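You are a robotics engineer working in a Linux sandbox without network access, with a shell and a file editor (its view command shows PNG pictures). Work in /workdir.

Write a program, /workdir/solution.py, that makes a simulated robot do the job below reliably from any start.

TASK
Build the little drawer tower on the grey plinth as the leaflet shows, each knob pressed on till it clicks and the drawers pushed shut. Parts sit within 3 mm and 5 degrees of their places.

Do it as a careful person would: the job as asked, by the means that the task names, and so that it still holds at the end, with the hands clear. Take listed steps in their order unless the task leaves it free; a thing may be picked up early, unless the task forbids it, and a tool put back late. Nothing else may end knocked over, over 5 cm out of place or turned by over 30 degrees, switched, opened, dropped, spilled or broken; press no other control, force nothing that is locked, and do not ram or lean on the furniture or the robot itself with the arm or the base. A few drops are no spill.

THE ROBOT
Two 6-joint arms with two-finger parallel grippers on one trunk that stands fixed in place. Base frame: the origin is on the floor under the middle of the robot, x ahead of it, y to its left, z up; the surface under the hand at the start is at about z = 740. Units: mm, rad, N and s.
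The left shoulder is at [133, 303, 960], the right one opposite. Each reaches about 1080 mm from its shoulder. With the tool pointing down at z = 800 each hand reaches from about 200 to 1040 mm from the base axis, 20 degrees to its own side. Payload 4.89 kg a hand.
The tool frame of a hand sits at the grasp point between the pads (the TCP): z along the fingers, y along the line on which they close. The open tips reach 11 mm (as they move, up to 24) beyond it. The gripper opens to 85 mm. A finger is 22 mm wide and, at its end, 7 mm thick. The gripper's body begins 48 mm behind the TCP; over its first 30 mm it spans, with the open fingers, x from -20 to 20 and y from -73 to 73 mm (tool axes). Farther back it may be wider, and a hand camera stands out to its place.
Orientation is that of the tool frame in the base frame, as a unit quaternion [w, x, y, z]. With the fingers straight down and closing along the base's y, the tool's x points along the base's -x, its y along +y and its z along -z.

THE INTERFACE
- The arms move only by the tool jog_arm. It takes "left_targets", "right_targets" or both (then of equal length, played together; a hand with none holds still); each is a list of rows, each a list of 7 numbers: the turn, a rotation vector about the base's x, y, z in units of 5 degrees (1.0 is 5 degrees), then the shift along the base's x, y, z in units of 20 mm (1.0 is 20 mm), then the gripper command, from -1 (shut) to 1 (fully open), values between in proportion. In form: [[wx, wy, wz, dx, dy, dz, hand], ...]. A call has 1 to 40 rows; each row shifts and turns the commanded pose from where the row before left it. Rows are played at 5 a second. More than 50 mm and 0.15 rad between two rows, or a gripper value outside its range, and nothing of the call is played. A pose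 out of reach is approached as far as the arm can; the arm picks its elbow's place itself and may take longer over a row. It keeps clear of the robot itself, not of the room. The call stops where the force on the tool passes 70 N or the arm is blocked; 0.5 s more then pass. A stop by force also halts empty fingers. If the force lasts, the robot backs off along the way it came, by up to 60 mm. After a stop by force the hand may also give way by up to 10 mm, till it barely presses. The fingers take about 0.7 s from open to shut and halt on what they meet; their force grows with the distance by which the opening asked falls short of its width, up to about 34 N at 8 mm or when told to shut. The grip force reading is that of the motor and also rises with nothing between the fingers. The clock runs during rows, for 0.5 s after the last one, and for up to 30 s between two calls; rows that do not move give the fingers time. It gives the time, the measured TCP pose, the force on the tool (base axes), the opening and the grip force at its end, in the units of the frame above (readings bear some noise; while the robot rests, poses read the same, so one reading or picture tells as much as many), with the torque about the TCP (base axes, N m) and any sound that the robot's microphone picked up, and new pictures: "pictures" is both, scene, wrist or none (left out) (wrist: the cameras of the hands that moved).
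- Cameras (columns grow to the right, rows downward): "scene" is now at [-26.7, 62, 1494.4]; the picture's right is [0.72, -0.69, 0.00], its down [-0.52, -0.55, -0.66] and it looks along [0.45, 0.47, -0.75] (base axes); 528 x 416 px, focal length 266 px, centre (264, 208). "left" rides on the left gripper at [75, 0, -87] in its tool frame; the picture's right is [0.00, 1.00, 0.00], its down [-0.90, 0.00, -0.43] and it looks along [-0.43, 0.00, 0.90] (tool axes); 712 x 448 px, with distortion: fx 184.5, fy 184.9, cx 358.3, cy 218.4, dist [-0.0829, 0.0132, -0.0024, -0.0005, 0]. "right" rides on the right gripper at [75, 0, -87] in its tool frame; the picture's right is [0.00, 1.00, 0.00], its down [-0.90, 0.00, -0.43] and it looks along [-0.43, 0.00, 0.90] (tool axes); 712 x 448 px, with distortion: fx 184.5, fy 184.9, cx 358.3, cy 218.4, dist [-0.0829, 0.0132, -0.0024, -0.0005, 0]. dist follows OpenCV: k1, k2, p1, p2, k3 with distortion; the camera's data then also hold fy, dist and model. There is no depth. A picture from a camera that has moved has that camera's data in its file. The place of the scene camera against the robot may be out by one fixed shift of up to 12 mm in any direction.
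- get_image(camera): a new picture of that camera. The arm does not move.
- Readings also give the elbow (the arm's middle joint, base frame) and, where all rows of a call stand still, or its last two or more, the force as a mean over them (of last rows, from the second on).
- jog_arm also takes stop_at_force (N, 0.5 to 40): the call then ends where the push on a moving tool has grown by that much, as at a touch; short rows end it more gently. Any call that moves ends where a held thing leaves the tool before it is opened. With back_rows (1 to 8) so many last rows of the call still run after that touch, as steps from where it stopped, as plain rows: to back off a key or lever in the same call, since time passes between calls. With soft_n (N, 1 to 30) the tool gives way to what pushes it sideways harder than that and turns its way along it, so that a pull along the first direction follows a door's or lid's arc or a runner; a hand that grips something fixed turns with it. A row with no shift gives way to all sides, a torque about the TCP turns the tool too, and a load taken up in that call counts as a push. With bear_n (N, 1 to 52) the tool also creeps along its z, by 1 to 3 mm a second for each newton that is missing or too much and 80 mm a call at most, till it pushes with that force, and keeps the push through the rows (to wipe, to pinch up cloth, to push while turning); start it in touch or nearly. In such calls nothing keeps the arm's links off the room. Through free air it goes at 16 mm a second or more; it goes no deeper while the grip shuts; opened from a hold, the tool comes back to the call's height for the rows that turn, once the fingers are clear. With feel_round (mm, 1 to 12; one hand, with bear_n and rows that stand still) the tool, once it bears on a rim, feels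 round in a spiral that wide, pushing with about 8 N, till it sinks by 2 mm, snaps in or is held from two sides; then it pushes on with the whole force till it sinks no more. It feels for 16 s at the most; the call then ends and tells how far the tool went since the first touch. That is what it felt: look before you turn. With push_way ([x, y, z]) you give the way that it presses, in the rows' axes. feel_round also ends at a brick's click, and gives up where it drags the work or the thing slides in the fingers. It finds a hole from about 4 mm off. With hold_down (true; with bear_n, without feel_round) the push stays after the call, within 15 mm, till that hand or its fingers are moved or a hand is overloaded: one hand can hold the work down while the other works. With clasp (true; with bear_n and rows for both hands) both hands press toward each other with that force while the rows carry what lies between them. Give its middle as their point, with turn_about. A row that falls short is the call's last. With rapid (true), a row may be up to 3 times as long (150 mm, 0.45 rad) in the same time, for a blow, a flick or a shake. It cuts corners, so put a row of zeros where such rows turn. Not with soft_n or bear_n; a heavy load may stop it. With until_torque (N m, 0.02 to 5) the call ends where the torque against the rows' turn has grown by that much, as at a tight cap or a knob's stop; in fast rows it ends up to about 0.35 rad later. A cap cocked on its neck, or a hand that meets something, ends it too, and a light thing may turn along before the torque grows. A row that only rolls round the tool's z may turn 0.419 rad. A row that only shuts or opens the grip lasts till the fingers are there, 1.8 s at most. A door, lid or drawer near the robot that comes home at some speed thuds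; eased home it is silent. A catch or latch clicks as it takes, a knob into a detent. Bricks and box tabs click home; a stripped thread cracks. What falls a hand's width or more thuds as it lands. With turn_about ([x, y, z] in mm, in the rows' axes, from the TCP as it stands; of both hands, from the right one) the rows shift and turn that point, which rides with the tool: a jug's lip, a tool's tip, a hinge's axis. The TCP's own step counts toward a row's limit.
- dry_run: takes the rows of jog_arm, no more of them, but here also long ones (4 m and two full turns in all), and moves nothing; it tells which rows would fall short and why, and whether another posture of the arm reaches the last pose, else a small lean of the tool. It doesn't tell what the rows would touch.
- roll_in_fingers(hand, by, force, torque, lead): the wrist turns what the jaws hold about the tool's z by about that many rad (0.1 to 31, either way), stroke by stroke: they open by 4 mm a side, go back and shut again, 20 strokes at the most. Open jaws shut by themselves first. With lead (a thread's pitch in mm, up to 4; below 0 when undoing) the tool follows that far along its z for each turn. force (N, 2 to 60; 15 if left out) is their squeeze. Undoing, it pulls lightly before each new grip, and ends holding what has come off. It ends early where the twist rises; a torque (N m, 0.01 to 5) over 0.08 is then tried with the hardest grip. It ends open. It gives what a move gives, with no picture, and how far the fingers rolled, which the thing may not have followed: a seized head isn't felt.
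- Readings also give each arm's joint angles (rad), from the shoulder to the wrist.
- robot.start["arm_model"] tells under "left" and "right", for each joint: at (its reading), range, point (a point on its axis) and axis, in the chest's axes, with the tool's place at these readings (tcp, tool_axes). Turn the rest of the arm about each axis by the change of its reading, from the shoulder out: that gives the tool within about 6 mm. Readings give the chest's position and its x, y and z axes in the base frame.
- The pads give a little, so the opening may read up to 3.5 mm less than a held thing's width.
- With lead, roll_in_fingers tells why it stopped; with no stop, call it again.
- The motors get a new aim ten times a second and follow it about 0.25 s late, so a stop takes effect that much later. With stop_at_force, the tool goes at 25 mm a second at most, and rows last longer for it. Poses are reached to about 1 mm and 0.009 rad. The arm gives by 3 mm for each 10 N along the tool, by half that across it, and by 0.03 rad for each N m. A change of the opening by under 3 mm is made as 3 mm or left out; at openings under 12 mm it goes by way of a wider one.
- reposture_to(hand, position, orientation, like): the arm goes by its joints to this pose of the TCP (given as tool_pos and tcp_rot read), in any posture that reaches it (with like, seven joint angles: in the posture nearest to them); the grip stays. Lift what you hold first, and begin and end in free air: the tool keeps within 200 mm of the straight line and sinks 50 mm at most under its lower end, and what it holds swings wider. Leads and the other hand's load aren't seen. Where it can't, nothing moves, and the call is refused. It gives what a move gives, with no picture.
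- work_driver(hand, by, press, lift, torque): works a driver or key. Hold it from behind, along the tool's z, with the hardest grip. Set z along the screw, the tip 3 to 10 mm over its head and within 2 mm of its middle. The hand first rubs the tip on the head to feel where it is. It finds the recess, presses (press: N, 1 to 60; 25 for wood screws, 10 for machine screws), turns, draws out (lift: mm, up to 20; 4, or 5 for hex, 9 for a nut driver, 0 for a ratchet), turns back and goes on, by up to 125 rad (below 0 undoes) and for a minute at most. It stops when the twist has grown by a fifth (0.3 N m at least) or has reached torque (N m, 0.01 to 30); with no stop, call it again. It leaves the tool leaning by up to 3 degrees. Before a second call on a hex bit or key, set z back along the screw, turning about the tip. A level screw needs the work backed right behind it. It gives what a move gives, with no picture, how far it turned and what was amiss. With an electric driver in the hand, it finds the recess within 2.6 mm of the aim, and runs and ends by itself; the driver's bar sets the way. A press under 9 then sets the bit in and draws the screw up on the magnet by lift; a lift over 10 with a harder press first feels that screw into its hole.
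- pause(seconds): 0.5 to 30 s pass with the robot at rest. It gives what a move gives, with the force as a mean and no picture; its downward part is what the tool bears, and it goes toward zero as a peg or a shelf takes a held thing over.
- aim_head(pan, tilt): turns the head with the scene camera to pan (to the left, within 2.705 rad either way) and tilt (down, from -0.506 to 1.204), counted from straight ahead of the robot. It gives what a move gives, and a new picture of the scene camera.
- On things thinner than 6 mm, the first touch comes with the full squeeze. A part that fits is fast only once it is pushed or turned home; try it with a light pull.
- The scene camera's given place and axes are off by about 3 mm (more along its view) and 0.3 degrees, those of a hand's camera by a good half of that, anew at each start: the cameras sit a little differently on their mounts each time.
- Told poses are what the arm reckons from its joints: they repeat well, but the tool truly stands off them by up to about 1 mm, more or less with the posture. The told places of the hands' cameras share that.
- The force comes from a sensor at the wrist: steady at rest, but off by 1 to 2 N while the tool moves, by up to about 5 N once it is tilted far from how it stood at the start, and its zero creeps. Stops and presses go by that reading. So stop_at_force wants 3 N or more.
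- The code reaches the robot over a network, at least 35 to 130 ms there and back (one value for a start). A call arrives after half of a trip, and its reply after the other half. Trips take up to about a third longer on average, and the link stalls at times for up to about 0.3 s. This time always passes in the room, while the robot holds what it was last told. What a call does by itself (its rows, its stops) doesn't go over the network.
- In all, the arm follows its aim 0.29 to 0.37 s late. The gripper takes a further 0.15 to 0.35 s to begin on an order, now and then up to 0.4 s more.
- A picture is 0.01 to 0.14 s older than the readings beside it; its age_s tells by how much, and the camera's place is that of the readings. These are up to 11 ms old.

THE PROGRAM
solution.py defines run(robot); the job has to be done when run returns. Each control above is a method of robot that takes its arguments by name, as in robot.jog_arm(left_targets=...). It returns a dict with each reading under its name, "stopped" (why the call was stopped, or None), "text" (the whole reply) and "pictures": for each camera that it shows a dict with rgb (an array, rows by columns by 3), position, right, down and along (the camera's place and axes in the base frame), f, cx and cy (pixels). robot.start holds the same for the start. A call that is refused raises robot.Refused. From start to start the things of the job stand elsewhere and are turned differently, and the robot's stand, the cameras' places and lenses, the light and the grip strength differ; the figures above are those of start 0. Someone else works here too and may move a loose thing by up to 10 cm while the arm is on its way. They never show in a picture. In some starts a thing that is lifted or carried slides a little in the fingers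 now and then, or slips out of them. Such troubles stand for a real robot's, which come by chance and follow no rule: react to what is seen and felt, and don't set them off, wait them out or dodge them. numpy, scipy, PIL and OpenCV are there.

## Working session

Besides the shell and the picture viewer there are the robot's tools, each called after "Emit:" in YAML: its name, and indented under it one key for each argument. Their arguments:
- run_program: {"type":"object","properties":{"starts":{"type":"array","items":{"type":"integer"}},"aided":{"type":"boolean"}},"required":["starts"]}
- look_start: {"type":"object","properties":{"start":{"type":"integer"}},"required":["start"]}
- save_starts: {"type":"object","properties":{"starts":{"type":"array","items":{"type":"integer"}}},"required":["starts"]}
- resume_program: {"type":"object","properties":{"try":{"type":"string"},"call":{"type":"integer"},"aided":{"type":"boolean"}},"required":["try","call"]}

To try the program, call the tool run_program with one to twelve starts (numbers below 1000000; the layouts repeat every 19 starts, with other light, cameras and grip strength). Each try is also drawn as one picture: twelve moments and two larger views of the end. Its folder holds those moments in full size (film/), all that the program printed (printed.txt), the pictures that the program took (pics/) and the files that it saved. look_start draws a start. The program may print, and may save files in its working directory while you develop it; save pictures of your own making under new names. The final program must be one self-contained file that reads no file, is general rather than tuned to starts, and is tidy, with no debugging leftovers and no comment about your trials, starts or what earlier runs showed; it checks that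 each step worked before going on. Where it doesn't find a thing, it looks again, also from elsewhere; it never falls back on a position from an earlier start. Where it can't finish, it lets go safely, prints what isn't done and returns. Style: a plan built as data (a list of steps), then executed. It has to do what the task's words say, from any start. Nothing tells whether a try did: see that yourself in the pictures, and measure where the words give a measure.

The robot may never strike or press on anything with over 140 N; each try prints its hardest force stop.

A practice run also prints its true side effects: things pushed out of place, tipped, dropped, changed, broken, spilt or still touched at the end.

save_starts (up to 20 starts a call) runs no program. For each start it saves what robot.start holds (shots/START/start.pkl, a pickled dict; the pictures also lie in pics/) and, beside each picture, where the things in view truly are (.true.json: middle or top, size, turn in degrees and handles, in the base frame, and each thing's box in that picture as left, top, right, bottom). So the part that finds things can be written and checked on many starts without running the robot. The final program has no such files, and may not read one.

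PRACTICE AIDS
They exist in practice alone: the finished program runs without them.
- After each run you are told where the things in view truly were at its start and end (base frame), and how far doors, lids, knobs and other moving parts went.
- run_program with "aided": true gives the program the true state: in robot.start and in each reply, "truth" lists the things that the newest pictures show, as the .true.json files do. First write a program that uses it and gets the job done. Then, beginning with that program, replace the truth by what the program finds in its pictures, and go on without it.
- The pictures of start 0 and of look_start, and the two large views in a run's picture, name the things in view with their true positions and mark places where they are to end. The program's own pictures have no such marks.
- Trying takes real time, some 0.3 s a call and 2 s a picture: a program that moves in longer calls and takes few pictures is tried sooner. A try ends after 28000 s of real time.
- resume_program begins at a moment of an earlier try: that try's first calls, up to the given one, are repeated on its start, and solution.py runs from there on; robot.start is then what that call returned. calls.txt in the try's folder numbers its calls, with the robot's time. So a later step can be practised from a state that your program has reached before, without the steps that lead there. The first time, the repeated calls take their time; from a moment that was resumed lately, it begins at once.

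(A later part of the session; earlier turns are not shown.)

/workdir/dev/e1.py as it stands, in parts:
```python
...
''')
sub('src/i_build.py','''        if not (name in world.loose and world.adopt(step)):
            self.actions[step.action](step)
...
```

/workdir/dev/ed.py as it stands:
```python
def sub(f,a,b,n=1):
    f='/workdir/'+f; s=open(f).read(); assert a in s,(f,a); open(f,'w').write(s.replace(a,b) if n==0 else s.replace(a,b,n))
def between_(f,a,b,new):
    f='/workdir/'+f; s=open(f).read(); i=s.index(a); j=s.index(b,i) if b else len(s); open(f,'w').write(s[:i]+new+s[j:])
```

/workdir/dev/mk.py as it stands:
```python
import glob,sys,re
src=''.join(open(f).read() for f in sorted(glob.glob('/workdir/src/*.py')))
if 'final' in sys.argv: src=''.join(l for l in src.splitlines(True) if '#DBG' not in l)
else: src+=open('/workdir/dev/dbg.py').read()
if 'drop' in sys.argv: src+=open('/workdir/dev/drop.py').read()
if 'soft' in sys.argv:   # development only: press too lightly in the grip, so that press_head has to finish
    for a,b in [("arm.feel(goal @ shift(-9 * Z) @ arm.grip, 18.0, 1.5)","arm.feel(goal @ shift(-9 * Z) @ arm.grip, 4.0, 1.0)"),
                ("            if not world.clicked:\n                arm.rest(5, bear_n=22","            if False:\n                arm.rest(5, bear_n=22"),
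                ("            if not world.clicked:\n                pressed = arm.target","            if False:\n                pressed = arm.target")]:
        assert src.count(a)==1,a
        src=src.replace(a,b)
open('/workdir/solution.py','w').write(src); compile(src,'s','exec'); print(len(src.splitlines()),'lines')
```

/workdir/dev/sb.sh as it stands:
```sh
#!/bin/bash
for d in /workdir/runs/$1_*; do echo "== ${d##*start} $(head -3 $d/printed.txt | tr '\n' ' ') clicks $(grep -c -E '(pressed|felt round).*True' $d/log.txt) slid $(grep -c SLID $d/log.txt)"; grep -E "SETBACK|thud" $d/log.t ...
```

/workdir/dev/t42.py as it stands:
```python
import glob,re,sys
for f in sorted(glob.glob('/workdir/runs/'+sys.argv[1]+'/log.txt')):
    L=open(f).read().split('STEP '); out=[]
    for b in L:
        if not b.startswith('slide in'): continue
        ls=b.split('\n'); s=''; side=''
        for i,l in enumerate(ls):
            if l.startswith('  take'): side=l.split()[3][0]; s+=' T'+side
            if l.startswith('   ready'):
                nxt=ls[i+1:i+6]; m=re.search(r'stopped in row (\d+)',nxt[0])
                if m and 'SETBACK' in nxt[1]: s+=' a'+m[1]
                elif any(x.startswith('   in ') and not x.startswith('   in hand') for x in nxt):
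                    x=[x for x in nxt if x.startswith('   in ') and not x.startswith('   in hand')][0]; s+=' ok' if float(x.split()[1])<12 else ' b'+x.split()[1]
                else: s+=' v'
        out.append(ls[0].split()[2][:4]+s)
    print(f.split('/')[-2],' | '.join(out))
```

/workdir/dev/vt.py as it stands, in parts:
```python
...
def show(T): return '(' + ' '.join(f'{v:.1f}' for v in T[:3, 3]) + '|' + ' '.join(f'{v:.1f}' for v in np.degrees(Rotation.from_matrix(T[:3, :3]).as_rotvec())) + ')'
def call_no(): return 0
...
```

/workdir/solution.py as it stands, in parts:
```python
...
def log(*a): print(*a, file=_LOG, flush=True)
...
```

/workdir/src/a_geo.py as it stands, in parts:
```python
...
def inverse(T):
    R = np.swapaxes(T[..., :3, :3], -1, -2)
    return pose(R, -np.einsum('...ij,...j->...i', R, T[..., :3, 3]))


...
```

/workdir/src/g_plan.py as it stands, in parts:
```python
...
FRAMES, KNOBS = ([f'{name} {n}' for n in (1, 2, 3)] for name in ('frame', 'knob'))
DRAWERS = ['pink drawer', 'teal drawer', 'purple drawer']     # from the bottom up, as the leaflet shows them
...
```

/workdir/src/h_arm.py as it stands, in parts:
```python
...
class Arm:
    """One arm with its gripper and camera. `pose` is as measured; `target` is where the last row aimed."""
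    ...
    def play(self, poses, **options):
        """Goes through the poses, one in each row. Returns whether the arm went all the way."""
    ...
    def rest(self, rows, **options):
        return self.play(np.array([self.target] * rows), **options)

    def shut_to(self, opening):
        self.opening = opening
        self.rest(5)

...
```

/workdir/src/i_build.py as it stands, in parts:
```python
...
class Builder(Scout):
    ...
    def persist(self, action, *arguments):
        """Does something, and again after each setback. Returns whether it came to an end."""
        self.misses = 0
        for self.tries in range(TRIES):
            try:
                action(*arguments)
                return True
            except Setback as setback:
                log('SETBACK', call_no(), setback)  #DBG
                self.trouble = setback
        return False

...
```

```bash
cd /workdir && cat src/a_geo.py src/c_robot.py src/f_room.py
```

```text
"""Builds the little drawer tower on the grey plinth as the leaflet shows.

The parts are found by matching their edges in the hand cameras' pictures. Arms, grasps and paths are chosen by a
small planner. The job itself is the list PLAN; each step is checked and, if need be, done again.
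Lengths are in mm; poses are 4 x 4 matrices in the robot's base frame unless a name says otherwise.
"""
import contextlib
import functools
import itertools
import math
import re
from collections import namedtuple

import cv2
import numpy as np
from scipy.sparse.csgraph import dijkstra
from scipy.spatial import Delaunay
from scipy.spatial.transform import Rotation

# ---------------------------------------------------------------- poses

X, Y, Z = np.eye(3)
CHANCE = np.random.default_rng(0)


def unit(v):
    return v / np.maximum(np.linalg.norm(v, axis=-1, keepdims=True), 1e-9)


def first(pair):
    return pair[0]


def grid(*axes):
    return np.array(list(itertools.product(*axes)), float)


def pose(rotation=np.eye(3), position=(0, 0, 0)):
    shape = np.broadcast_shapes(np.shape(rotation)[:-2], np.shape(position)[:-1])
    T = np.zeros(shape + (4, 4))
    T[..., :3, :3], T[..., :3, 3], T[..., 3, 3] = rotation, position, 1
    return T


def shift(position):
    return pose(position=position)


def turn(axis, degrees):
    return pose(Rotation.from_rotvec(np.multiply.outer(np.radians(degrees), axis)).as_matrix())


def aim(z, x, position=(0, 0, 0)):
    """The pose whose z axis is z and whose x axis is as near to x as can be."""
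    z = unit(np.asarray(z, float))
    x = unit(x - z * np.sum(x * z, -1, keepdims=True))
    return pose(np.stack(np.broadcast_arrays(x, np.cross(z, x), z), -1), position)


def inverse(T):
    R = np.swapaxes(T[..., :3, :3], -1, -2)
    return pose(R, -np.einsum('...ij,...j->...i', R, T[..., :3, 3]))


def carry(T, points):
    return points @ np.swapaxes(T[..., :3, :3], -1, -2) + T[..., None, :3, 3]


def twist(A, B):
    """The turn (a rotation vector) and the shift that take A to B."""
    R = B[..., :3, :3] @ np.swapaxes(A[..., :3, :3], -1, -2)
    return Rotation.from_matrix(R).as_rotvec(), B[..., :3, 3] - A[..., :3, 3]


def apart(A, B):
    """How far two poses differ, in mm and in degrees."""
    w, d = twist(A, B)
    return np.linalg.norm(d, axis=-1), np.degrees(np.linalg.norm(w, axis=-1))


def between(A, B, step=10.0, degrees=3.0):
    """Poses on the straight way from A to B."""
    (w, d), (length, angle) = twist(A, B), apart(A, B)
    s = np.linspace(0, 1, 2 + int(max(length / step, angle / degrees)))[:, None]
    return pose(Rotation.from_rotvec(s * w).as_matrix() @ A[:3, :3], A[:3, 3] + s * d)


def heading(degrees):
    a = np.radians(degrees)
    return np.stack([np.cos(a), np.sin(a), 0 * a], -1)


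def angle_between(a, b):
    return np.abs((a - b + 180) % 360 - 180)


def bearing(v):
    return math.degrees(math.atan2(v[1], v[0]))


# ---------------------------------------------------------------- the robot's build

UPPER_ARM, FOREARM, OFFSET, WRIST, HAND = 425.0, 392.0, 134.0, 100.0, 242.0
MOUNT = np.array([60.0, 420.0, 960.0])                # of the left arm; the right one is its mirror image
MIRROR = {'left': np.array([1.0, 1.0, 1.0]), 'right': np.array([1.0, -1.0, 1.0])}
LENS = np.array([75.0, 0.0, -87.0])                   # the hand camera in the tool's axes
FULL_OPENING = 85.0


def joints_for(side, T):
    """Joint angles for tool poses (NaN where out of reach), with the elbow up."""
    z, x = T[..., :3, 2] * MIRROR[side], T[..., :3, 0] * MIRROR[side]
    d = T[..., :3, 3] * MIRROR[side] - HAND * z - MOUNT
    with np.errstate(invalid='ignore'):
        pan = np.arctan2(d[..., 1], d[..., 0]) + np.arcsin(OFFSET / np.hypot(d[..., 0], d[..., 1]))
        ahead = heading(np.degrees(pan))
        pitch = np.arctan2(-np.sum(z * ahead, -1), -z[..., 2])
        out, up = np.sum(d * ahead, -1) - WRIST * np.cos(pitch), d[..., 2] + WRIST * np.sin(pitch)
        elbow = np.arccos((out ** 2 + up ** 2 - UPPER_ARM ** 2 - FOREARM ** 2) / (2 * UPPER_ARM * FOREARM))
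        lift = np.arctan2(out, up) - np.arctan2(FOREARM * np.sin(elbow), UPPER_ARM + FOREARM * np.cos(elbow))
        swing = np.arccos(np.clip(-np.sum(z * np.cross(Z, ahead), -1), -1, 1))
    link = ahead * np.cos(pitch)[..., None] - Z * np.sin(pitch)[..., None]
    roll = np.arctan2(np.sum(np.cross(z, link) * x, -1), -np.sum(link * x, -1))
    return np.stack([-pan, lift, elbow, lift + elbow - pitch, swing, roll], -1)


def posture(side, q):
    """The tool's pose and the arm's corners (shoulder, elbow twice, wrist three times) for joint angles."""
    pan, lift, elbow, bend, swing, roll = np.moveaxis(q, -1, 0)[..., None]
    ahead = heading(np.degrees(-pan[..., 0]))
    across, pitch = np.cross(Z, ahead), lift + elbow - bend

    def lean(angle):
        return ahead * np.sin(angle) + Z * np.cos(angle)

    link = lean(pitch + math.pi / 2)
    corners = np.cumsum([MOUNT - 138 * across, UPPER_ARM * lean(lift), 131 * across, FOREARM * lean(lift + elbow),
                         -127 * across, WRIST * link], 0)
    z = -across * np.cos(swing) - lean(pitch) * np.sin(swing)
    x = -link * np.cos(roll) + np.cross(z, link) * np.sin(roll)
    m = MIRROR[side]
    return aim(z * m, x * m, (corners[-1] + HAND * z) * m), np.moveaxis(corners, 0, -2) * m


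def fingertip(opening):
    """How far the tips reach beyond the TCP; the fingers swing on links."""
    return math.sqrt(57.5 ** 2 - (opening / 2 - 5.6) ** 2) - 33.0


@functools.lru_cache(64)
def pads(opening):
    """The two fingertips as a camera sees them: a dark pad on a lighter holder each."""
    tip = fingertip(opening) + 0.35
    return Shape([block((-10.8, 10.8), (s * (opening / 2 + inner), s * (opening / 2 + outer)), (tip - 37.2, tip))
                  for s in (-1, 1) for inner, outer in ((0.15, 1.45), (1.85, 6.85))], piece=7.0)


@functools.lru_cache(64)
def hand_balls(opening):
    """The hand as balls (x, y, z, radius) in the tool's axes: the fingers, and the rest with the camera."""
    tip, half = fingertip(opening), opening / 2
    fingers = [(x, s * (half + 3.7), tip - back, 5.5) for s in (-1, 1) for x in (-7, 7) for back in (4, 14, 24)]
    rest = [(0, 0, -108, 41), (0, 0, -148, 41), (0, 0, -190, 42), (48, 0, -115, 16), (78, 0, -100, 22)]
    for s in (-1, 1):
        rest += [(-41, s * 6, z, 18) for z in (-94, -110)]
        rest += [(x, s * (half + 8), tip - 43, 11) for x in (-10, 10)]
        rest += [(0, s * (half + 10), tip - 30, 12), (0, s * (half + 22), tip - 49, 15),
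                 (0, s * (half / 2 + 10), -52, 22), (0, s * (half / 2 + 38), -57, 17),
                 (0, s * 54, -76, 20), (0, s * 20, -76, 26)]
    return np.array(fingers, float), np.array(rest, float)



# ---------------------------------------------------------------- room to move

LOWEST = np.array([-2.2, -0.55, 0.2, -1.05, 0.55, -3.0])          # joint angles that keep the arm off itself
HIGHEST = np.array([2.2, 1.5, 2.72, 4.6, 2.5, 3.0])
LEVERS = np.array([650.0, 650.0, 500.0, 300.0, 270.0, 130.0])     # about how far a joint moves the hand for each rad
TUCKED = np.array([-0.25, 1.8, 1.55, 1.57])                       # the middle joints of an arm that is drawn in
LINKS = [(0, 1, 62, 3), (1, 2, 70, 2), (2, 3, 50, 7), (3, 4, 58, 3), (4, 5, 58, 3)]     # corners, radius, balls
AMPLE, SAFE = 40.0, 14.0                                          # room that counts as plenty; room kept on the way


def capsule(a, b, radius):
    length = np.linalg.norm(b - a)
    return Solid(aim(b - a + 1e-6, np.array([0.6, 0.5, 0.4]), (a + b) / 2), radius + length / 2 * Z, radius)


def arm_solids(side, q, opening):
    T, corners = posture(side, q)
    hand = [capsule(*carry(T, np.array(ends, float)), radius) for ends, radius in (
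        ([(0, 0, -HAND), (0, 0, -100)], 45), ([(-40, 0, -100), (78, 0, -100)], 30), ([(0, -45, -65), (0, 45, -65)], 28),
        *(([(0, s * (opening / 2 + 15), -35), (0, s * (opening / 2 + 4), 12)], 18) for s in (-1, 1)))]
    return hand + [capsule(corners[i], corners[j], radius + 10) for i, j, radius, _ in LINKS]


@functools.cache
def walls_of(shape):
    """The shape as plain solids."""
    if not shape.hollow:
        return shape.solids
    outer, inner = ([s.pose[:3, 3] - s.half, s.pose[:3, 3] + s.half] for s in (shape.solids[0], shape.hollow))
    walls = [block(*[(outer[end][k], inner[end][k]) if k == axis else (outer[0][k], outer[1][k]) for k in range(3)])
             for axis in range(3) for end in (0, 1) if abs(outer[end][axis] - inner[end][axis]) > 0.5]
    return walls + shape.solids[1:]


@functools.cache
def skin(shape):
    """Points all over the box around the shape, closer together on its edges than on its faces."""
    faces, edges = (grid(*(np.linspace(-1, 1, 2 + int(2 * h / step)) for h in shape.half)) for step in (25, 11))
    points = [faces[np.sum(np.abs(faces) == 1, 1) == 1], edges[np.sum(np.abs(edges) == 1, 1) > 1]]
    return shape.middle + shape.half * np.vstack(points)


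class Obstacles:
    def __init__(self, solids):
        poses, half, self.rounding = (np.array(column, np.float32) for column in zip(*solids))
        self.axes, self.centres = poses[:, :3, :3], poses[:, :3, 3]
        self.span = np.einsum('mij,mj->mi', np.abs(self.axes), half)
        self.core = np.maximum(half - self.rounding[:, None], 0)

    def gaps(self, points, radii=0.0):
        """The room between each ball and the nearest obstacle, at most AMPLE."""
        if points.size > 30000 and len(points) > 1:
            return np.concatenate([self.gaps(half, radii) for half in np.array_split(points, 2)])
        flat = points.reshape(-1, 3).astype(np.float32)
        radii = np.broadcast_to(np.float32(radii), points.shape[:-1]).ravel()
        i, j = np.nonzero(flat[:, 2, None] - radii[:, None] < self.centres[:, 2] + self.span[:, 2] + AMPLE)
        for k in range(3):
            near = np.abs(flat[i, k] - self.centres[j, k]) < self.span[j, k] + radii[i] + AMPLE
            i, j = i[near], j[near]
        beyond = np.abs(np.einsum('ni,nij->nj', flat[i] - self.centres[j], self.axes[j])) - self.core[j]
        distance = np.linalg.norm(np.maximum(beyond, 0), axis=1) + np.minimum(beyond.max(1), 0)
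        gaps = np.full(len(flat), AMPLE, np.float32)
        np.minimum.at(gaps, i, distance - self.rounding[j] - radii[i])
        return gaps.reshape(points.shape[:-1])


def ease(side, q):
    """How far postures are from the joints' limits and from touching the arm itself, roughly in rad."""
    T, corners = posture(side, np.nan_to_num(q))
    hand = carry(T, np.array([(0, 0, 0), (0, 0, -100), LENS]))

    def distance(a, b):
        a, along = a[..., None, :], (b - a)[..., None, :]
        s = np.clip(np.sum((hand - a) * along, -1) / np.sum(along ** 2, -1), 0, 1)
        return np.linalg.norm(hand - a - s[..., None] * along, axis=-1)

    base = MOUNT * MIRROR[side]
    own = np.concatenate([distance(corners[..., 0, :], corners[..., 1, :]) - (220, 160, 160),
                          distance(base - 250 * Z, base + 60 * Z) - (260, 200, 200),
                          distance(corners[..., 2, :], corners[..., 3, :]) - (150, 135, 120)], -1)
    limits = np.concatenate([q - LOWEST, HIGHEST - q, 3.3 - q[..., 1:2] - q[..., 2:3], own / 100], -1)
    return np.nan_to_num(limits.min(-1), nan=-1.0)


def room(side, q, opening, obstacles):
    """The room around each ball of the fingers, and around each of the rest of the hand and the arm."""
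    T, corners = posture(side, q)
    fingers, rest = hand_balls(opening)
    arm = [corners[..., i, :] * (1 - s) + corners[..., j, :] * s
           for i, j, _, count in LINKS for s in np.arange(1, count + 1) / count]
    points = np.concatenate([carry(T, fingers[:, :3]), carry(T, rest[:, :3]), np.stack(arm, -2)], -2)
    radii = np.concatenate([fingers[:, 3], rest[:, 3] + 1, [r + 10 for *_, r, count in LINKS for _ in range(count)]])
    gaps = obstacles.gaps(points, radii)
    return gaps[..., :len(fingers)], gaps[..., len(fingers):]


def strain(side, paths, opening, obstacles):
    """A cost for each short path of tool poses: low with room and easy joints, infinite where it cannot be gone."""
    q = joints_for(side, paths)
    slack = ease(side, q).min(-1)
    good = (slack > 0) & (np.abs(np.diff(q, axis=-2)).max((-1, -2), initial=0) < 1.2)
    cost = np.full(good.shape, np.inf)
    if good.any():
        fingers, rest = (gaps.min(1) for gaps in room(side, q[good], opening, obstacles))
        tight = 0.5 * np.sum(np.exp(-np.abs(rest) / 7) - math.exp(-AMPLE / 7), 1) + 2 * np.exp(-fingers.min(1) / 3)
        cost[good] = np.where((fingers.min(1) > -1) & (rest.min(1) > 0), tight + 2 * np.exp(-slack[good] / 0.1), np.inf)
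    return cost


def route(side, start, end, opening, obstacles, load=None):
    """Postures to pass between two postures, or None. load: points of what the hand holds, in the tool's axes."""
    def gaps(q):
        held = [] if load is None else [obstacles.gaps(carry(posture(side, q)[0], load))]
        return np.hstack([*room(side, q, opening, obstacles), *held])

    def length(a, b):
        return np.linalg.norm((a - b) * LEVERS, axis=-1)

    ends = np.array([start, end])
    given, slack = gaps(ends), min(ease(side, ends).min(), 0.02) - 0.02
    given = (np.minimum(given, given.min(1, keepdims=True) + 16) + given.min(1, keepdims=True)) / 2

    def free(q):
        """Near its ends the way need not have more room than they give."""
        needed = np.minimum(np.min(given - 1.5 + 0.08 * length(q[:, None], ends)[..., None], 1), SAFE)
        return np.all(gaps(q) >= needed, 1) & (ease(side, q) >= slack)

    def passable(a, b):
        return free(np.linspace(a, b, 3 + int(length(a, b) / 22))).all()

    def cut_short(path):
        if len(path) < 3:
            return path
        far = next(k for k in range(len(path) - 1, 0, -1) if k == 1 or passable(path[0], path[k]))
        return path[:1] + cut_short(path[far:])

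    if passable(start, end):
        return [start, end]
    for count, spread, stride in ((80, 60.0, np.inf), (400, 160.0, 400.0)):      # long strides are seldom free
        share = np.clip(CHANCE.uniform(-0.4, 1.4, (count, 1)), 0, 1)
        q = start + share * (end - start) + CHANCE.normal(size=(count, 6)) * spread * CHANCE.random((count, 1)) / LEVERS
        raised = joints_for(side, shift(CHANCE.uniform(0, 150 + spread, (count, 1)) * Z) @ posture(side, q)[0])
        q[:, 1:5] += np.minimum(CHANCE.uniform(0, 1.4, (count, 1)), 1) * (TUCKED - q[:, 1:5])
        q = np.vstack([raised[np.isfinite(raised).all(1)], q[::3]])
        nodes = np.vstack([ends, q[free(q)]])
        lengths, known = length(nodes[:, None], nodes), set()
        lengths += 80 + lengths ** 2 / stride
        for _ in range(count * 3):
            before = dijkstra(lengths, indices=1, return_predecessors=True)[1]
            path = [0]
            while path[-1] not in (1, -9999):
                path.append(before[path[-1]])
            if path[-1] != 1:
                break
            for i, j in set(zip(path, path[1:])) - known:
                if not passable(nodes[i], nodes[j]):
                    lengths[i, j] = lengths[j, i] = np.inf
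                    break
                known.add((i, j))
            else:
                return cut_short(list(nodes[path]))
    return None
```

```bash
cd /workdir/dev && python - <<'EOF'
from ed import *
sub('src/a_geo.py',"""The parts are found by matching their edges in the hand cameras' pictures. Arms, grasps and paths are chosen by a
small planner. The job itself is the list PLAN; each step is checked and, if need be, done again.
""","""The parts are found by matching their edges in the hand cameras' pictures. make_plan lays the job out as a list of
steps, and Builder carries them out: it picks arms, grips and paths, checks each step and, if need be, does it again.
""")
sub('src/i_build.py',"            except Setback as setback:\n                log('SETBACK'","            except (Setback, ValueError) as setback:      # the latter where a fit or a plan comes to nothing\n                log('SETBACK'")
s=open('/workdir/src/c_robot.py').read().rstrip('\n')+'\n'; open('/workdir/src/c_robot.py','w').write(s)
EOF
cd /workdir; python dev/mk.py final; awk 'length>120' solution.py; python dev/unused.py; python -m pyflakes solution.py 2>&1 | head; python -m pycodestyle --max-line-length=120 solution.py 2>&1 | head; grep -n -i -E "dbg|log\(|truth|trial|start [0-9]|open\(" solution.py; python - <<'EOF'
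import re
s=open('/workdir/solution.py').read()
print(len(re.findall(r'\n\n\n\n',s)), [m.start() for m in re.finditer(r' +\n',s)][:5])
EOF
grep -n "^# ---" solution.py
```

```text
2100 lines
unused def run
unused in evidence {'layer'}
python3.13: No module named pyflakes
python3.13: No module named pycodestyle
421:        level = 600 * np.log(cv2.GaussianBlur(self.rgb, (0, 0), 0.7) + 35)
498:        trials = state + np.random.default_rng(0).normal(size=(60 if wide else 1, 6)) * wide
499:        trials[0] = state
501:            misses = places - ((trials - state) @ motion.T)[..., None]
505:            force = np.sum(pull * misses, -1) @ motion - trials
506:            trials = trials + np.linalg.solve(stiffness, force[..., None])[..., 0]
507:        misses = places - ((trials - state) @ motion.T)[..., None]
509:        best = np.argmax(matched - 0.25 * np.sum(trials ** 2, 1))
510:        wide = wide and np.abs(motion @ (trials[best] - state)).max() > 5
511:        state = trials[best]
701:            shade = np.log(view.sample(view.project(carry(T, spots)), view.hsv)[:, 2] + 8)
703:            votes += 0.3 * len(spots) / len(mouth) * math.log(np.clip(uneven / 0.075, 0.5, 2))
709:    level = np.log(view.rgb.sum(-1) + 60)
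0 []
20:# ---------------------------------------------------------------- poses
101:# ---------------------------------------------------------------- shapes
274:# ---------------------------------------------------------------- the robot's build
345:# ---------------------------------------------------------------- seeing
624:# ---------------------------------------------------------------- finding the things
812:# ---------------------------------------------------------------- room to move
976:# ---------------------------------------------------------------- grips and strokes
1091:# ---------------------------------------------------------------- what is known of the desk
1330:# ---------------------------------------------------------------- the plan
1403:# ---------------------------------------------------------------- moving an arm
1568:# ---------------------------------------------------------------- getting about and looking
1804:# ---------------------------------------------------------------- doing the job
```

```bash
cd /workdir && sed -i 's/\btrials\b/states/g' src/d_vision.py && grep -n "states" src/d_vision.py | head -20; cat dev/drop.py; grep -l "left the tool" runs/*/log.txt | while read f; do echo "$f: $(grep -A1 'left the tool' $f | cut -c1-90 | tr '\n' ' ' | cut -c1-400)"; done
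```

```text
155:        states = state + np.random.default_rng(0).normal(size=(60 if wide else 1, 6)) * wide
156:        states[0] = state
158:            misses = places - ((states - state) @ motion.T)[..., None]
162:            force = np.sum(pull * misses, -1) @ motion - states
163:            states = states + np.linalg.solve(stiffness, force[..., None])[..., 0]
164:        misses = places - ((states - state) @ motion.T)[..., None]
166:        best = np.argmax(matched - 0.25 * np.sum(states ** 2, 1))
167:        wide = wide and np.abs(motion @ (states[best] - state)).max() > 5
168:        state = states[best]

# ---- development only: opens the fingers while carrying, to practise the recovery
_go, _VICTIMS, _RNG = Arm.go, [], []
def _dropping_go(self, poses):
    if not _RNG:
        _RNG.append(np.random.default_rng(int(self.robot.start['pictures']['left']['rgb'].sum()) % 100000))
        _VICTIMS.extend([_RNG[0].choice(FRAMES + ['top']), *_RNG[0].choice(DRAWERS, 1), *_RNG[0].choice(KNOBS, 2, False)])
    if self.part in _VICTIMS and _RNG[0].random() < len(poses) / 45:
        k = _RNG[0].integers(1, len(poses) + 1); _VICTIMS.remove(self.part)
        self.play(poses[:k])
        part, self.part = self.part, None
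        log('DROP', part, show(self.held), 'tower', show(inverse(self.world.tower) @ self.held), '#', call_no())
        self.shut_to(self.width + 20); self.shut_to(0.0); self.part = part
        self.rest(1)
        return _go(self, poses[min(k, len(poses) - 1):])
    return _go(self, poses)
Arm.go = _dropping_go
runs/026_start41/log.txt:       #115 stopped in row 4 (left hand): the held thing left the tool; the commanded pose  SETBACK 115 the top slipped out of the fingers 
runs/027_start69/log.txt:       #282 stopped in row 20 (right hand): the held thing left the tool; the commanded pos SETBACK 282 the knob 3 slipped out of the fingers 
runs/033_start220/log.txt:       #133 stopped in row 5 (left hand): the held thing left the tool; the commanded pose  SETBACK 133 the top slipped out of the fingers 
runs/033_start221/log.txt:       #109 stopped in row 5 (left hand): the held thing left the tool; the commanded pose  SETBACK 109 the top slipped out of the fingers 
```

```bash
cd /workdir && python dev/mk.py
```

```text
2169 lines
```

Emit:
run_program:
  starts: [224,225,226,227,228,229,230,231]

```text
start 224: the program ran to its end; ended at 616 s after 289 calls; force stops 0; side effects: none; picture: runs/034_start224/film.png
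truly, at the start (base frame, mm): grey plinth middle [809.0, -4.0, 748.0], turned -119.0 degrees; tower frame middle [882.0, 221.0, 770.0], turned -138.0 degrees; little pink drawer middle [619.0, -74.0, 803.0], turned -135.0 degrees; tower frame middle [995.0, 323.0, 770.0], turned -138.0 degrees; little teal drawer middle [679.0, -134.0, 803.0], turned -135.0 degrees; tower frame middle [984.0, 108.0, 770.0], turned -138.0 degrees; little purple drawer middle [559.0, -14.0, 803.0], turned -135.0 degrees; tower top middle [1097.0, 210.0, 757.0], turned -138.0 degrees; drawer knob middle [495.0, -99.0, 752.0], turned 45.0 degrees; drawer knob middle [518.0, -223.0, 748.0], turned -133.0 degrees; drawer knob middle [573.0, -254.0, 750.0], turned 50.0 degrees; leaflet middle [1028.0, -321.0, 873.0], turned -133.0 degrees; drawer tray middle [590.0, -103.0, 745.0], turned -135.0 degrees
truly, at the end (base frame, mm): grey plinth middle [814.0, 35.0, 748.0], turned -119.0 degrees; tower frame middle [814.0, 35.0, 776.0], turned -119.0 degrees; little pink drawer middle [811.0, 37.0, 773.0], turned -119.0 degrees; tower frame middle [814.0, 35.0, 868.0], turned -119.0 degrees; little teal drawer middle [811.0, 37.0, 819.0], turned -118.0 degrees; tower frame middle [815.0, 35.0, 822.0], turned -119.0 degrees; little purple drawer middle [812.0, 37.0, 865.0], turned -119.0 degrees; tower top middle [814.0, 35.0, 901.0], turned -119.0 degrees; drawer knob middle [756.0, 67.0, 819.0], turned 62.0 degrees; drawer knob middle [756.0, 67.0, 773.0], turned 61.0 degrees; drawer knob middle [756.0, 68.0, 865.0], turned 61.0 degrees

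start 225: the program ran to its end; ended at 582 s after 273 calls; force stops 0; side effects: none; picture: runs/034_start225/film.png
truly, at the start (base frame, mm): grey plinth middle [442.0, 582.0, 748.0], turned 165.0 degrees; tower frame middle [384.0, 782.0, 770.0], turned -93.0 degrees; little pink drawer middle [452.0, 393.0, 803.0], turned -102.0 degrees; tower frame middle [391.0, 933.0, 770.0], turned -93.0 degrees; little teal drawer middle [630.0, 279.0, 799.0], turned -105.0 degrees; tower frame middle [535.0, 774.0, 770.0], turned -93.0 degrees; little purple drawer middle [369.0, 411.0, 803.0], turned -102.0 degrees; tower top middle [543.0, 926.0, 757.0], turned -93.0 degrees; drawer knob middle [361.0, 305.0, 752.0], turned 78.0 degrees; drawer knob middle [455.0, 269.0, 752.0], turned 98.0 degrees; drawer knob middle [405.0, 265.0, 752.0], turned 177.0 degrees; drawer tray middle [443.0, 354.0, 745.0], turned -102.0 degrees
truly, at the end (base frame, mm): grey plinth middle [605.0, 508.0, 748.0], turned 165.0 degrees; tower frame middle [605.0, 509.0, 822.0], turned -15.0 degrees; little pink drawer middle [605.0, 505.0, 773.0], turned -15.0 degrees; tower frame middle [605.0, 509.0, 868.0], turned -15.0 degrees; little teal drawer middle [605.0, 505.0, 819.0], turned -15.0 degrees; tower frame middle [605.0, 509.0, 776.0], turned -15.0 degrees; little purple drawer middle [605.0, 506.0, 865.0], turned -15.0 degrees; tower top middle [605.0, 509.0, 901.0], turned 165.0 degrees

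start 226: the program ran to its end; ended at 600 s after 279 calls; force stops 0; side effects: none; picture: runs/034_start226/film.png
truly, at the start (base frame, mm): grey plinth middle [790.0, 111.0, 748.0], turned -22.0 degrees; tower frame middle [886.0, 300.0, 770.0], turned -135.0 degrees; little pink drawer middle [669.0, -28.0, 803.0], turned -134.0 degrees; tower frame middle [994.0, 408.0, 770.0], turned -135.0 degrees; little teal drawer middle [730.0, -87.0, 803.0], turned -134.0 degrees; tower frame middle [994.0, 193.0, 770.0], turned -135.0 degrees; little purple drawer middle [608.0, 31.0, 803.0], turned -134.0 degrees; tower top middle [1101.0, 300.0, 757.0], turned -135.0 degrees; drawer knob middle [545.0, -54.0, 752.0], turned 46.0 degrees; drawer knob middle [601.0, -136.0, 752.0], turned -37.0 degrees; drawer knob middle [649.0, -119.0, 752.0], turned 143.0 degrees; leaflet middle [989.0, -258.0, 873.0], turned -128.0 degrees; drawer tray middle [641.0, -57.0, 745.0], turned -134.0 degrees; frame tray middle [994.0, 300.0, 745.0], turned -135.0 degrees
truly, at the end (base frame, mm): grey plinth middle [833.0, 117.0, 748.0], turned -11.0 degrees; tower frame middle [833.0, 118.0, 776.0], turned -11.0 degrees; little pink drawer middle [833.0, 114.0, 773.0], turned -11.0 degrees; tower frame middle [833.0, 118.0, 822.0], turned -11.0 degrees; little teal drawer middle [833.0, 114.0, 819.0], turned -11.0 degrees; tower frame middle [833.0, 118.0, 868.0], turned -11.0 degrees; little purple drawer middle [833.0, 115.0, 865.0], turned -11.0 degrees; tower top middle [833.0, 118.0, 901.0], turned 169.0 degrees

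start 227: the program ran to its end; ended at 749 s after 317 calls; force stops 0; side effects: none; picture: runs/034_start227/film.png
truly, at the start (base frame, mm): grey plinth middle [845.0, 77.0, 748.0], turned -136.0 degrees; tower frame middle [891.0, 309.0, 770.0], turned -137.0 degrees; little pink drawer middle [654.0, -32.0, 803.0], turned -134.0 degrees; tower frame middle [1003.0, 413.0, 770.0], turned -137.0 degrees; little teal drawer middle [763.0, -197.0, 799.0], turned -148.0 degrees; tower frame middle [995.0, 198.0, 770.0], turned -137.0 degrees; little purple drawer middle [592.0, 27.0, 803.0], turned -134.0 degrees; tower top middle [1106.0, 301.0, 757.0], turned -137.0 degrees; drawer knob middle [530.0, -59.0, 752.0], turned 46.0 degrees; drawer knob middle [674.0, -135.0, 752.0], turned -147.0 degrees; drawer knob middle [646.0, -162.0, 752.0], turned -143.0 degrees; drawer tray middle [626.0, -61.0, 745.0], turned -134.0 degrees
truly, at the end (base frame, mm): grey plinth middle [850.0, 74.0, 748.0], turned -136.0 degrees; tower frame middle [851.0, 74.0, 776.0], turned -136.0 degrees; little pink drawer middle [849.0, 77.0, 773.0], turned -136.0 degrees; tower frame middle [851.0, 73.0, 868.0], turned -136.0 degrees; little teal drawer middle [848.0, 76.0, 819.0], turned -136.0 degrees; tower frame middle [851.0, 74.0, 822.0], turned -136.0 degrees; little purple drawer middle [848.0, 76.0, 865.0], turned -136.0 degrees; tower top middle [850.0, 74.0, 901.0], turned -136.0 degrees; drawer knob middle [805.0, 123.0, 773.0], turned 44.0 degrees; drawer knob middle [804.0, 122.0, 819.0], turned 44.0 degrees; drawer knob middle [804.0, 121.0, 865.0], turned 44.0 degrees

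start 228: the program ran to its end; ended at 729 s after 321 calls; force stops 0; side effects: none; picture: runs/034_start228/film.png
truly, at the start (base frame, mm): grey plinth middle [540.0, 586.0, 748.0], turned 32.0 degrees; tower frame middle [357.0, 790.0, 770.0], turned -95.0 degrees; little pink drawer middle [467.0, 392.0, 803.0], turned -98.0 degrees; tower frame middle [371.0, 941.0, 770.0], turned -95.0 degrees; little teal drawer middle [551.0, 381.0, 803.0], turned -98.0 degrees; tower frame middle [509.0, 776.0, 770.0], turned -95.0 degrees; little purple drawer middle [383.0, 404.0, 803.0], turned -98.0 degrees; tower top middle [523.0, 927.0, 757.0], turned -95.0 degrees; drawer knob middle [383.0, 298.0, 752.0], turned 82.0 degrees; drawer knob middle [479.0, 253.0, 752.0], turned -51.0 degrees; drawer knob middle [463.0, 311.0, 752.0], turned 75.0 degrees; drawer tray middle [461.0, 353.0, 745.0], turned -98.0 degrees
truly, at the end (base frame, mm): grey plinth middle [542.0, 554.0, 748.0], turned 8.0 degrees; tower frame middle [542.0, 554.0, 822.0], turned 8.0 degrees; little pink drawer middle [543.0, 550.0, 773.0], turned 8.0 degrees; tower frame middle [542.0, 555.0, 868.0], turned 8.0 degrees; little teal drawer middle [543.0, 551.0, 819.0], turned 8.0 degrees; tower frame middle [542.0, 554.0, 776.0], turned 8.0 degrees; little purple drawer middle [542.0, 551.0, 865.0], turned 8.0 degrees; tower top middle [542.0, 555.0, 901.0], turned -172.0 degrees; drawer knob middle [551.0, 488.0, 773.0], turned -172.0 degrees; drawer knob middle [552.0, 488.0, 819.0], turned -172.0 degrees; drawer knob middle [552.0, 488.0, 865.0], turned -172.0 degrees

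start 229: the program ran to its end; ended at 620 s after 291 calls; force stops 0; side effects: none; picture: runs/034_start229/film.png
truly, at the start (base frame, mm): grey plinth middle [533.0, 166.0, 748.0], turned 139.0 degrees; tower frame middle [434.0, 372.0, 770.0], turned -91.0 degrees; little pink drawer middle [440.0, -15.0, 803.0], turned -90.0 degrees; tower frame middle [436.0, 524.0, 770.0], turned -91.0 degrees; little teal drawer middle [525.0, -15.0, 803.0], turned -90.0 degrees; tower frame middle [586.0, 370.0, 770.0], turned -91.0 degrees; little purple drawer middle [355.0, -15.0, 803.0], turned -90.0 degrees; tower top middle [588.0, 522.0, 757.0], turned -91.0 degrees; drawer knob middle [370.0, -120.0, 752.0], turned 90.0 degrees; drawer knob middle [533.0, -102.0, 752.0], turned -23.0 degrees; drawer knob middle [494.0, -174.0, 750.0], turned -33.0 degrees; drawer tray middle [440.0, -55.0, 745.0], turned -90.0 degrees; frame tray middle [511.0, 447.0, 745.0], turned -91.0 degrees; leaflet middle [886.0, 99.0, 873.0], turned -101.0 degrees
truly, at the end (base frame, mm): grey plinth middle [531.0, 164.0, 748.0], turned 140.0 degrees; tower frame middle [531.0, 163.0, 822.0], turned 140.0 degrees; little pink drawer middle [534.0, 166.0, 773.0], turned 140.0 degrees; tower frame middle [531.0, 163.0, 868.0], turned 140.0 degrees; little teal drawer middle [534.0, 165.0, 819.0], turned 140.0 degrees; tower frame middle [531.0, 163.0, 776.0], turned 140.0 degrees; little purple drawer middle [532.0, 166.0, 865.0], turned 140.0 degrees; tower top middle [531.0, 163.0, 901.0], turned -40.0 degrees; drawer knob middle [574.0, 214.0, 773.0], turned -40.0 degrees; drawer knob middle [573.0, 215.0, 865.0], turned 140.0 degrees; drawer knob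 middle [575.0, 214.0, 819.0], turned 140.0 degrees

start 230: the program ran to its end; ended at 650 s after 291 calls; force stops 0; side effects: none; picture: runs/034_start230/film.png
truly, at the start (base frame, mm): grey plinth middle [779.0, 71.0, 748.0], turned -135.0 degrees; tower frame middle [862.0, 306.0, 770.0], turned -140.0 degrees; little pink drawer middle [604.0, 23.0, 803.0], turned -134.0 degrees; tower frame middle [978.0, 405.0, 770.0], turned -140.0 degrees; little teal drawer middle [716.0, -172.0, 799.0], turned -103.0 degrees; tower frame middle [961.0, 190.0, 770.0], turned -140.0 degrees; little purple drawer middle [543.0, 82.0, 803.0], turned -134.0 degrees; tower top middle [1077.0, 289.0, 757.0], turned -140.0 degrees; drawer knob middle [481.0, -5.0, 752.0], turned 46.0 degrees; drawer knob middle [580.0, -141.0, 752.0], turned 73.0 degrees; drawer knob middle [607.0, -71.0, 752.0], turned 124.0 degrees; drawer tray middle [577.0, -6.0, 745.0], turned -134.0 degrees; leaflet middle [1014.0, -170.0, 873.0], turned -124.0 degrees
truly, at the end (base frame, mm): grey plinth middle [783.0, 69.0, 748.0], turned -147.0 degrees; tower frame middle [784.0, 69.0, 822.0], turned -147.0 degrees; little pink drawer middle [782.0, 72.0, 773.0], turned -147.0 degrees; tower frame middle [784.0, 68.0, 868.0], turned -147.0 degrees; little teal drawer middle [782.0, 72.0, 819.0], turned -147.0 degrees; tower frame middle [784.0, 69.0, 776.0], turned -147.0 degrees; little purple drawer middle [782.0, 71.0, 865.0], turned -147.0 degrees; tower top middle [784.0, 68.0, 901.0], turned -147.0 degrees; drawer knob middle [747.0, 125.0, 773.0], turned 33.0 degrees; drawer knob middle [747.0, 124.0, 819.0], turned 33.0 degrees; drawer knob middle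 [747.0, 124.0, 865.0], turned -147.0 degrees

start 231: the program ran to its end; ended at 959 s after 423 calls; force stops 0; side effects: none; picture: runs/034_start231/film.png
truly, at the start (base frame, mm): grey plinth middle [857.0, 15.0, 748.0], turned -23.0 degrees; tower frame middle [886.0, 300.0, 770.0], turned -135.0 degrees; little pink drawer middle [653.0, -35.0, 803.0], turned -132.0 degrees; tower frame middle [994.0, 408.0, 770.0], turned -135.0 degrees; little teal drawer middle [696.0, -106.0, 803.0], turned 51.0 degrees; tower frame middle [994.0, 193.0, 770.0], turned -135.0 degrees; little purple drawer middle [590.0, 22.0, 803.0], turned -132.0 degrees; tower top middle [1101.0, 300.0, 757.0], turned -135.0 degrees; drawer knob middle [530.0, -65.0, 752.0], turned 48.0 degrees; drawer knob middle [554.0, -101.0, 752.0], turned -68.0 degrees; drawer knob middle [622.0, -183.0, 752.0], turned 29.0 degrees; frame tray middle [994.0, 300.0, 745.0], turned -135.0 degrees; drawer tray middle [626.0, -64.0, 745.0], turned -132.0 degrees
truly, at the end (base frame, mm): grey plinth middle [866.0, 18.0, 748.0], turned -45.0 degrees; tower frame middle [866.0, 19.0, 776.0], turned -45.0 degrees; little pink drawer middle [863.0, 16.0, 773.0], turned -45.0 degrees; tower frame middle [866.0, 19.0, 822.0], turned -45.0 degrees; little teal drawer middle [864.0, 16.0, 819.0], turned -45.0 degrees; tower frame middle [866.0, 19.0, 868.0], turned -45.0 degrees; little purple drawer middle [864.0, 16.0, 865.0], turned -45.0 degrees; tower top middle [867.0, 19.0, 901.0], turned 135.0 degrees
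```

```bash
cd /workdir; dev/sb.sh 034; grep -c poked runs/034_*/log.txt | grep -v ':0'; python dev/t42.py '034_*'
```

```text
== 224  clicks 3 slid 5
  1 the purple drawer did not go into its place
== 225  clicks 3 slid 2
== 226  clicks 3 slid 1
  1 the purple drawer did not go into its place
== 227  clicks 3 slid 2
  1 the top does not lie right in the fingers
  2 there is no free way for the right hand
== 228  clicks 3 slid 8
  1 the frame 1 slipped out of the fingers
  1 the pink drawer did not go into its place
  1 the purple drawer did not go into its place
  1 the fingers did not get hold of the knob 3
  1 the teal drawer is not shut
== 229  clicks 3 slid 3
  1 the knob 3 is not where it was
  1 the pink drawer is not shut
== 230  clicks 3 slid 1
== 231  clicks 3 slid 6
  1 the frame 2 is not where it was
  4 the teal drawer did not go into its place
  1 the teal drawer slipped out of the fingers
  3 the purple drawer did not go into its place
  1 the knob 3 is not where it was
034_start224 teal Tr ok | pink Tr ok | purp Tr a7 ok
034_start225 teal Tl ok | pink Tl ok | purp Tl ok
034_start226 teal Tr ok | pink Tr ok | purp Tr a5 ok
034_start227 teal Tr Tl ok | pink Tr ok | purp Tr ok
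034_start228 teal Tl ok | pink Tl a4 ok | purp Tl a7 ok
034_start229 teal Tl ok | pink Tl ok | purp Tl ok
034_start230 teal Tr Tr ok | pink Tr ok | purp Tl ok
034_start231 teal Tr Tr a5 a5 a5 a4 Tr Tl Tl ok | pink Tr ok | purp Tr a6 a5 a5 ok
```

```bash
cd /workdir && grep -B7 -A6 "no free way" runs/034_start227/log.txt | cut -c1-170; echo ======; grep -B5 -A22 "slipped" runs/034_start231/log.txt | cut -c1-170; echo =====; grep -B5 -A10 "slipped" runs/034_start228/log.txt | cut -c1-170
```

```text
STEP slide in pink drawer 0 top # 166
  take pink drawer right 1.22 grip (46.9 25.9 42.3|-110.4 110.4 29.6) # 167
   sharpen pink drawer 0.55 58 change (-0.8 0.8 -1.2|0.5 0.7 -0.2) 
   width 2.9 at (0.3 0.6 0.1|0.2 0.1 -0.1)
   in hand pink drawer 0.51 [0.51, 0.52, 0.51] 47 off (-0.0 -1.0 1.4|-0.1 0.0 0.0) w 2.9
   in hand pink drawer 0.55 [0.55, 0.54, 0.54] 47 off (0.0 -0.9 1.5|-0.0 0.0 0.0) w 2.9
   vantage -0.32 [110.  55.  90. -20.] # 176
SETBACK 176 there is no free way for the right hand
   vantage -0.24 [110.  55.  90. -20.] # 176
SETBACK 176 there is no free way for the right hand
   vantage -0.25 [-55.   0.  45.  20.] # 176
   SLID 0.41 0.49 (-2.0 -0.0 2.3|0.0 1.5 -0.0)
   in hand pink drawer 0.49 [0.49, 0.48, 0.5] 45 off (0.0 0.0 0.0|0.0 0.0 0.0) w 2.9
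   tower 0.63 0.63 59 change (-0.6 0.8 -1.1|-0.1 -0.1 0.5)  
   SLID 0.30 0.56 (-0.7 0.0 2.4|0.0 4.9 -0.0)
   in hand pink drawer 0.56 [0.56, 0.58, 0.56] 39 off (0.0 0.0 0.0|-0.0 0.0 -0.0) w 2.9
======
  take teal drawer right 1.04 grip (46.9 20.9 47.7|-100.8 -100.8 -41.8) # 185
   sharpen teal drawer 0.49 67 change (-1.1 -0.4 -1.8|-0.0 0.8 -0.0) 
   width 2.9 at (0.1 -0.4 -0.2|-0.1 0.0 0.1)
   in hand teal drawer 0.61 [0.61, 0.6, 0.61] 57 off (0.1 -0.3 0.5|0.2 -0.0 0.0) w 2.9
      #192 stopped in row 4 (right hand): the held thing left the tool; the commanded pose is now the measured one | 
SETBACK 192 the teal drawer slipped out of the fingers
   find tower 0.58 0.58 (0.0 -0.5 0.3|-0.3 -0.0 0.3) (0.1 -0.5 0.3|-0.3 -0.0 0.3)
   still there? pink drawer 0.66 (-0.5 0.2 -0.3|-0.2 0.2 0.3)
   still there? purple drawer 0.62 (-0.7 -0.4 -0.4|0.2 0.2 0.1)
   found teal drawer 0.61 [759. 189. 759.] [ 0.01  0.02 -1.  ]
   hues ('teal drawer',) [180.]
  refound teal drawer (810.8 190.9 737.3|0.8 1.3 92.6) 
  stopover ('left', np.float64(2.1), '(839.9 181.0 852.0|-64.3 -76.6 76.6)')
  take teal drawer left 2.12 grip (46.9 43.9 43.3|-110.4 -110.4 -29.6) # 200
   sharpen teal drawer 0.73 62 change (0.3 1.1 2.4|-1.5 -0.4 -0.6) 
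   width 2.9 at (0.3 0.2 -0.1|-0.1 0.1 0.4)
   in hand teal drawer 0.73 [0.73, 0.76, 0.73] 51 off (0.0 0.1 -1.1|0.1 0.0 -0.0) w 2.9
   in hand teal drawer 0.74 [0.74, 0.77, 0.74] 51 off (0.0 0.1 -1.2|0.0 -0.0 -0.0) w 2.9
   in hand teal drawer 0.68 [0.68, 0.7, 0.67] 51 off (-0.1 -0.1 0.3|0.1 0.0 -0.1) w 2.9
      #212 stopped in row 12 (left hand): force's l | 
  take teal drawer left 1.12 grip (46.9 25.9 42.3|-110.4 -110.4 -29.6) # 214
   sharpen teal drawer 0.65 66 change (0.4 4.1 2.0|0.6 -0.4 -0.1) 
   width 2.9 at (0.6 -0.2 0.2|-0.0 0.3 -0.2)
   in hand teal drawer 0.64 [0.65, 0.66, 0.64] 59 off (0.0 -0.3 0.6|0.0 0.0 -0.0) w 2.9
   in hand teal drawer 0.64 [0.63, 0.64, 0.64] 59 off (0.0 -0.4 0.6|-0.1 0.0 -0.1) w 2.9
   vantage -0.51 [  0. -55.  45.   0.] # 222
   in hand teal drawer 0.69 [0.69, 0.72, 0.69] 59 off (0.1 0.5 -1.2|-0.1 -0.1 0.0) w 2.9
   tower 0.71 0.71 107 change (0.8 0.9 -0.4|0.2 -0.2 0.2)  
=====
  take frame 1 left 0.06 grip (50.2 6.6 47.9|119.3 119.3 -15.7) # 49
   sharpen frame 1 0.80 98 change (-0.4 -0.2 0.1|0.0 0.2 0.0) 
   width 2.9 at (-0.4 0.3 -0.5|-0.1 -0.0 -0.2)
   in hand frame 1 0.67 [0.67, 0.67, 0.67] 90 off (-0.0 0.5 -0.1|-0.0 0.0 -0.0) w 2.9
      #56 stopped in row 4 (left hand): the held thing left the tool; the commanded pose is now the measured one | 
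SETBACK 56 the frame 1 slipped out of the fingers
   still there? frame 3 0.67 (-0.2 -0.2 0.7|-0.1 0.1 0.1)
   still there? top 0.67 (0.8 0.9 1.0|0.7 -0.7 0.3)
   found frame 1 0.76 [356. 783. 771.] [ 0. -0.  1.]
  refound frame 1 (355.8 782.7 745.0|-0.2 -0.1 -94.6) 
  take frame 1 left 0.07 grip (50.2 6.6 47.9|119.3 119.3 -15.7) # 62
   sharpen frame 1 0.79 98 change (-0.2 -0.5 -0.9|-0.1 0.2 0.0) 
   width 2.9 at (0.5 0.0 0.1|-0.0 -0.1 0.0)
   in hand frame 1 0.67 [0.67, 0.66, 0.67] 89 off (-0.0 0.5 -0.1|-0.0 -0.0 -0.0) w 2.9
   in hand frame 1 0.66 [0.66, 0.66, 0.66] 89 off (-0.1 0.6 -0.3|-0.0 -0.0 -0.0) w 2.9
   vantage -0.26 [-55.   0.   0.   0.] # 70
```

```bash
cd /workdir && for f in $(grep -l "^DROP" runs/*/log.txt); do echo "$f: $(grep '^DROP' $f | cut -d'(' -f1 | cut -c6- | tr '\n' ';') | $(head -c 230 $(dirname $f)/printed.txt | head -2 | tr '\n' ' ' | cut -c1-200)"; done
```

```text
runs/028_start41/log.txt: pink drawer ;knob 1 ;knob 2 ; | Not done: slide in the purple drawer, as the purple drawer is not to be seen. Not done: push shut the purple drawer, as an earlier step failed. 
runs/028_start42/log.txt: purple drawer ;knob 1 ;knob 2 ; | Not done: press on the knob 2, as the knob 2 did not go into its place. 
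runs/028_start45/log.txt: pink drawer ;knob 2 ; | 
runs/028_start47/log.txt: top ; | Not done: stack the top, as there is no way to bring the top to the tower. Not done: slide in the teal drawer, as an earlier step failed. 
runs/028_start50/log.txt: teal drawer ; | Not done: push shut the pink drawer, as the pink drawer is not shut. Not done: press on the knob 1, as there is no way to bring the knob 1 to the tower. 
runs/028_start54/log.txt: frame 2 ;pink drawer ;knob 1 ;knob 3 ; | 
```

```bash
cd /workdir && cat > dev/drop.py <<'EOF'

# ---- development only: opens the fingers while carrying, to practise the recovery
_go, _VICTIMS, _RNG = Arm.go, {}, []
TRIES = 11
def _dropping_go(self, poses):
    if not _RNG:
        g = np.random.default_rng(int(self.robot.start['pictures']['left']['rgb'].sum()) % 100000); _RNG.append(g)
        for name in [g.choice(FRAMES + ['top', 'top']), *g.choice(DRAWERS, 2, False), *g.choice(KNOBS, 2, False)]:
            _VICTIMS[str(name)] = int(g.integers(3, 10) if g.random() < 0.6 else g.integers(10, 24))
    if self.part in _VICTIMS:
        k = _VICTIMS[self.part]
        if k > len(poses):
            _VICTIMS[self.part] -= len(poses)
            return _go(self, poses)
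        del _VICTIMS[self.part]
        self.play(poses[:k])
        part, self.part = self.part, None
        log('DROP', part, show(self.held), 'tower', show(inverse(self.world.tower) @ self.held), '#', call_no())
        self.shut_to(self.width + 14); self.shut_to(0.0); self.part = part
        self.rest(1)
        return _go(self, poses[min(k, len(poses) - 1):])
    return _go(self, poses)
Arm.go = _dropping_go
EOF
python dev/mk.py drop
```

```text
2192 lines
```

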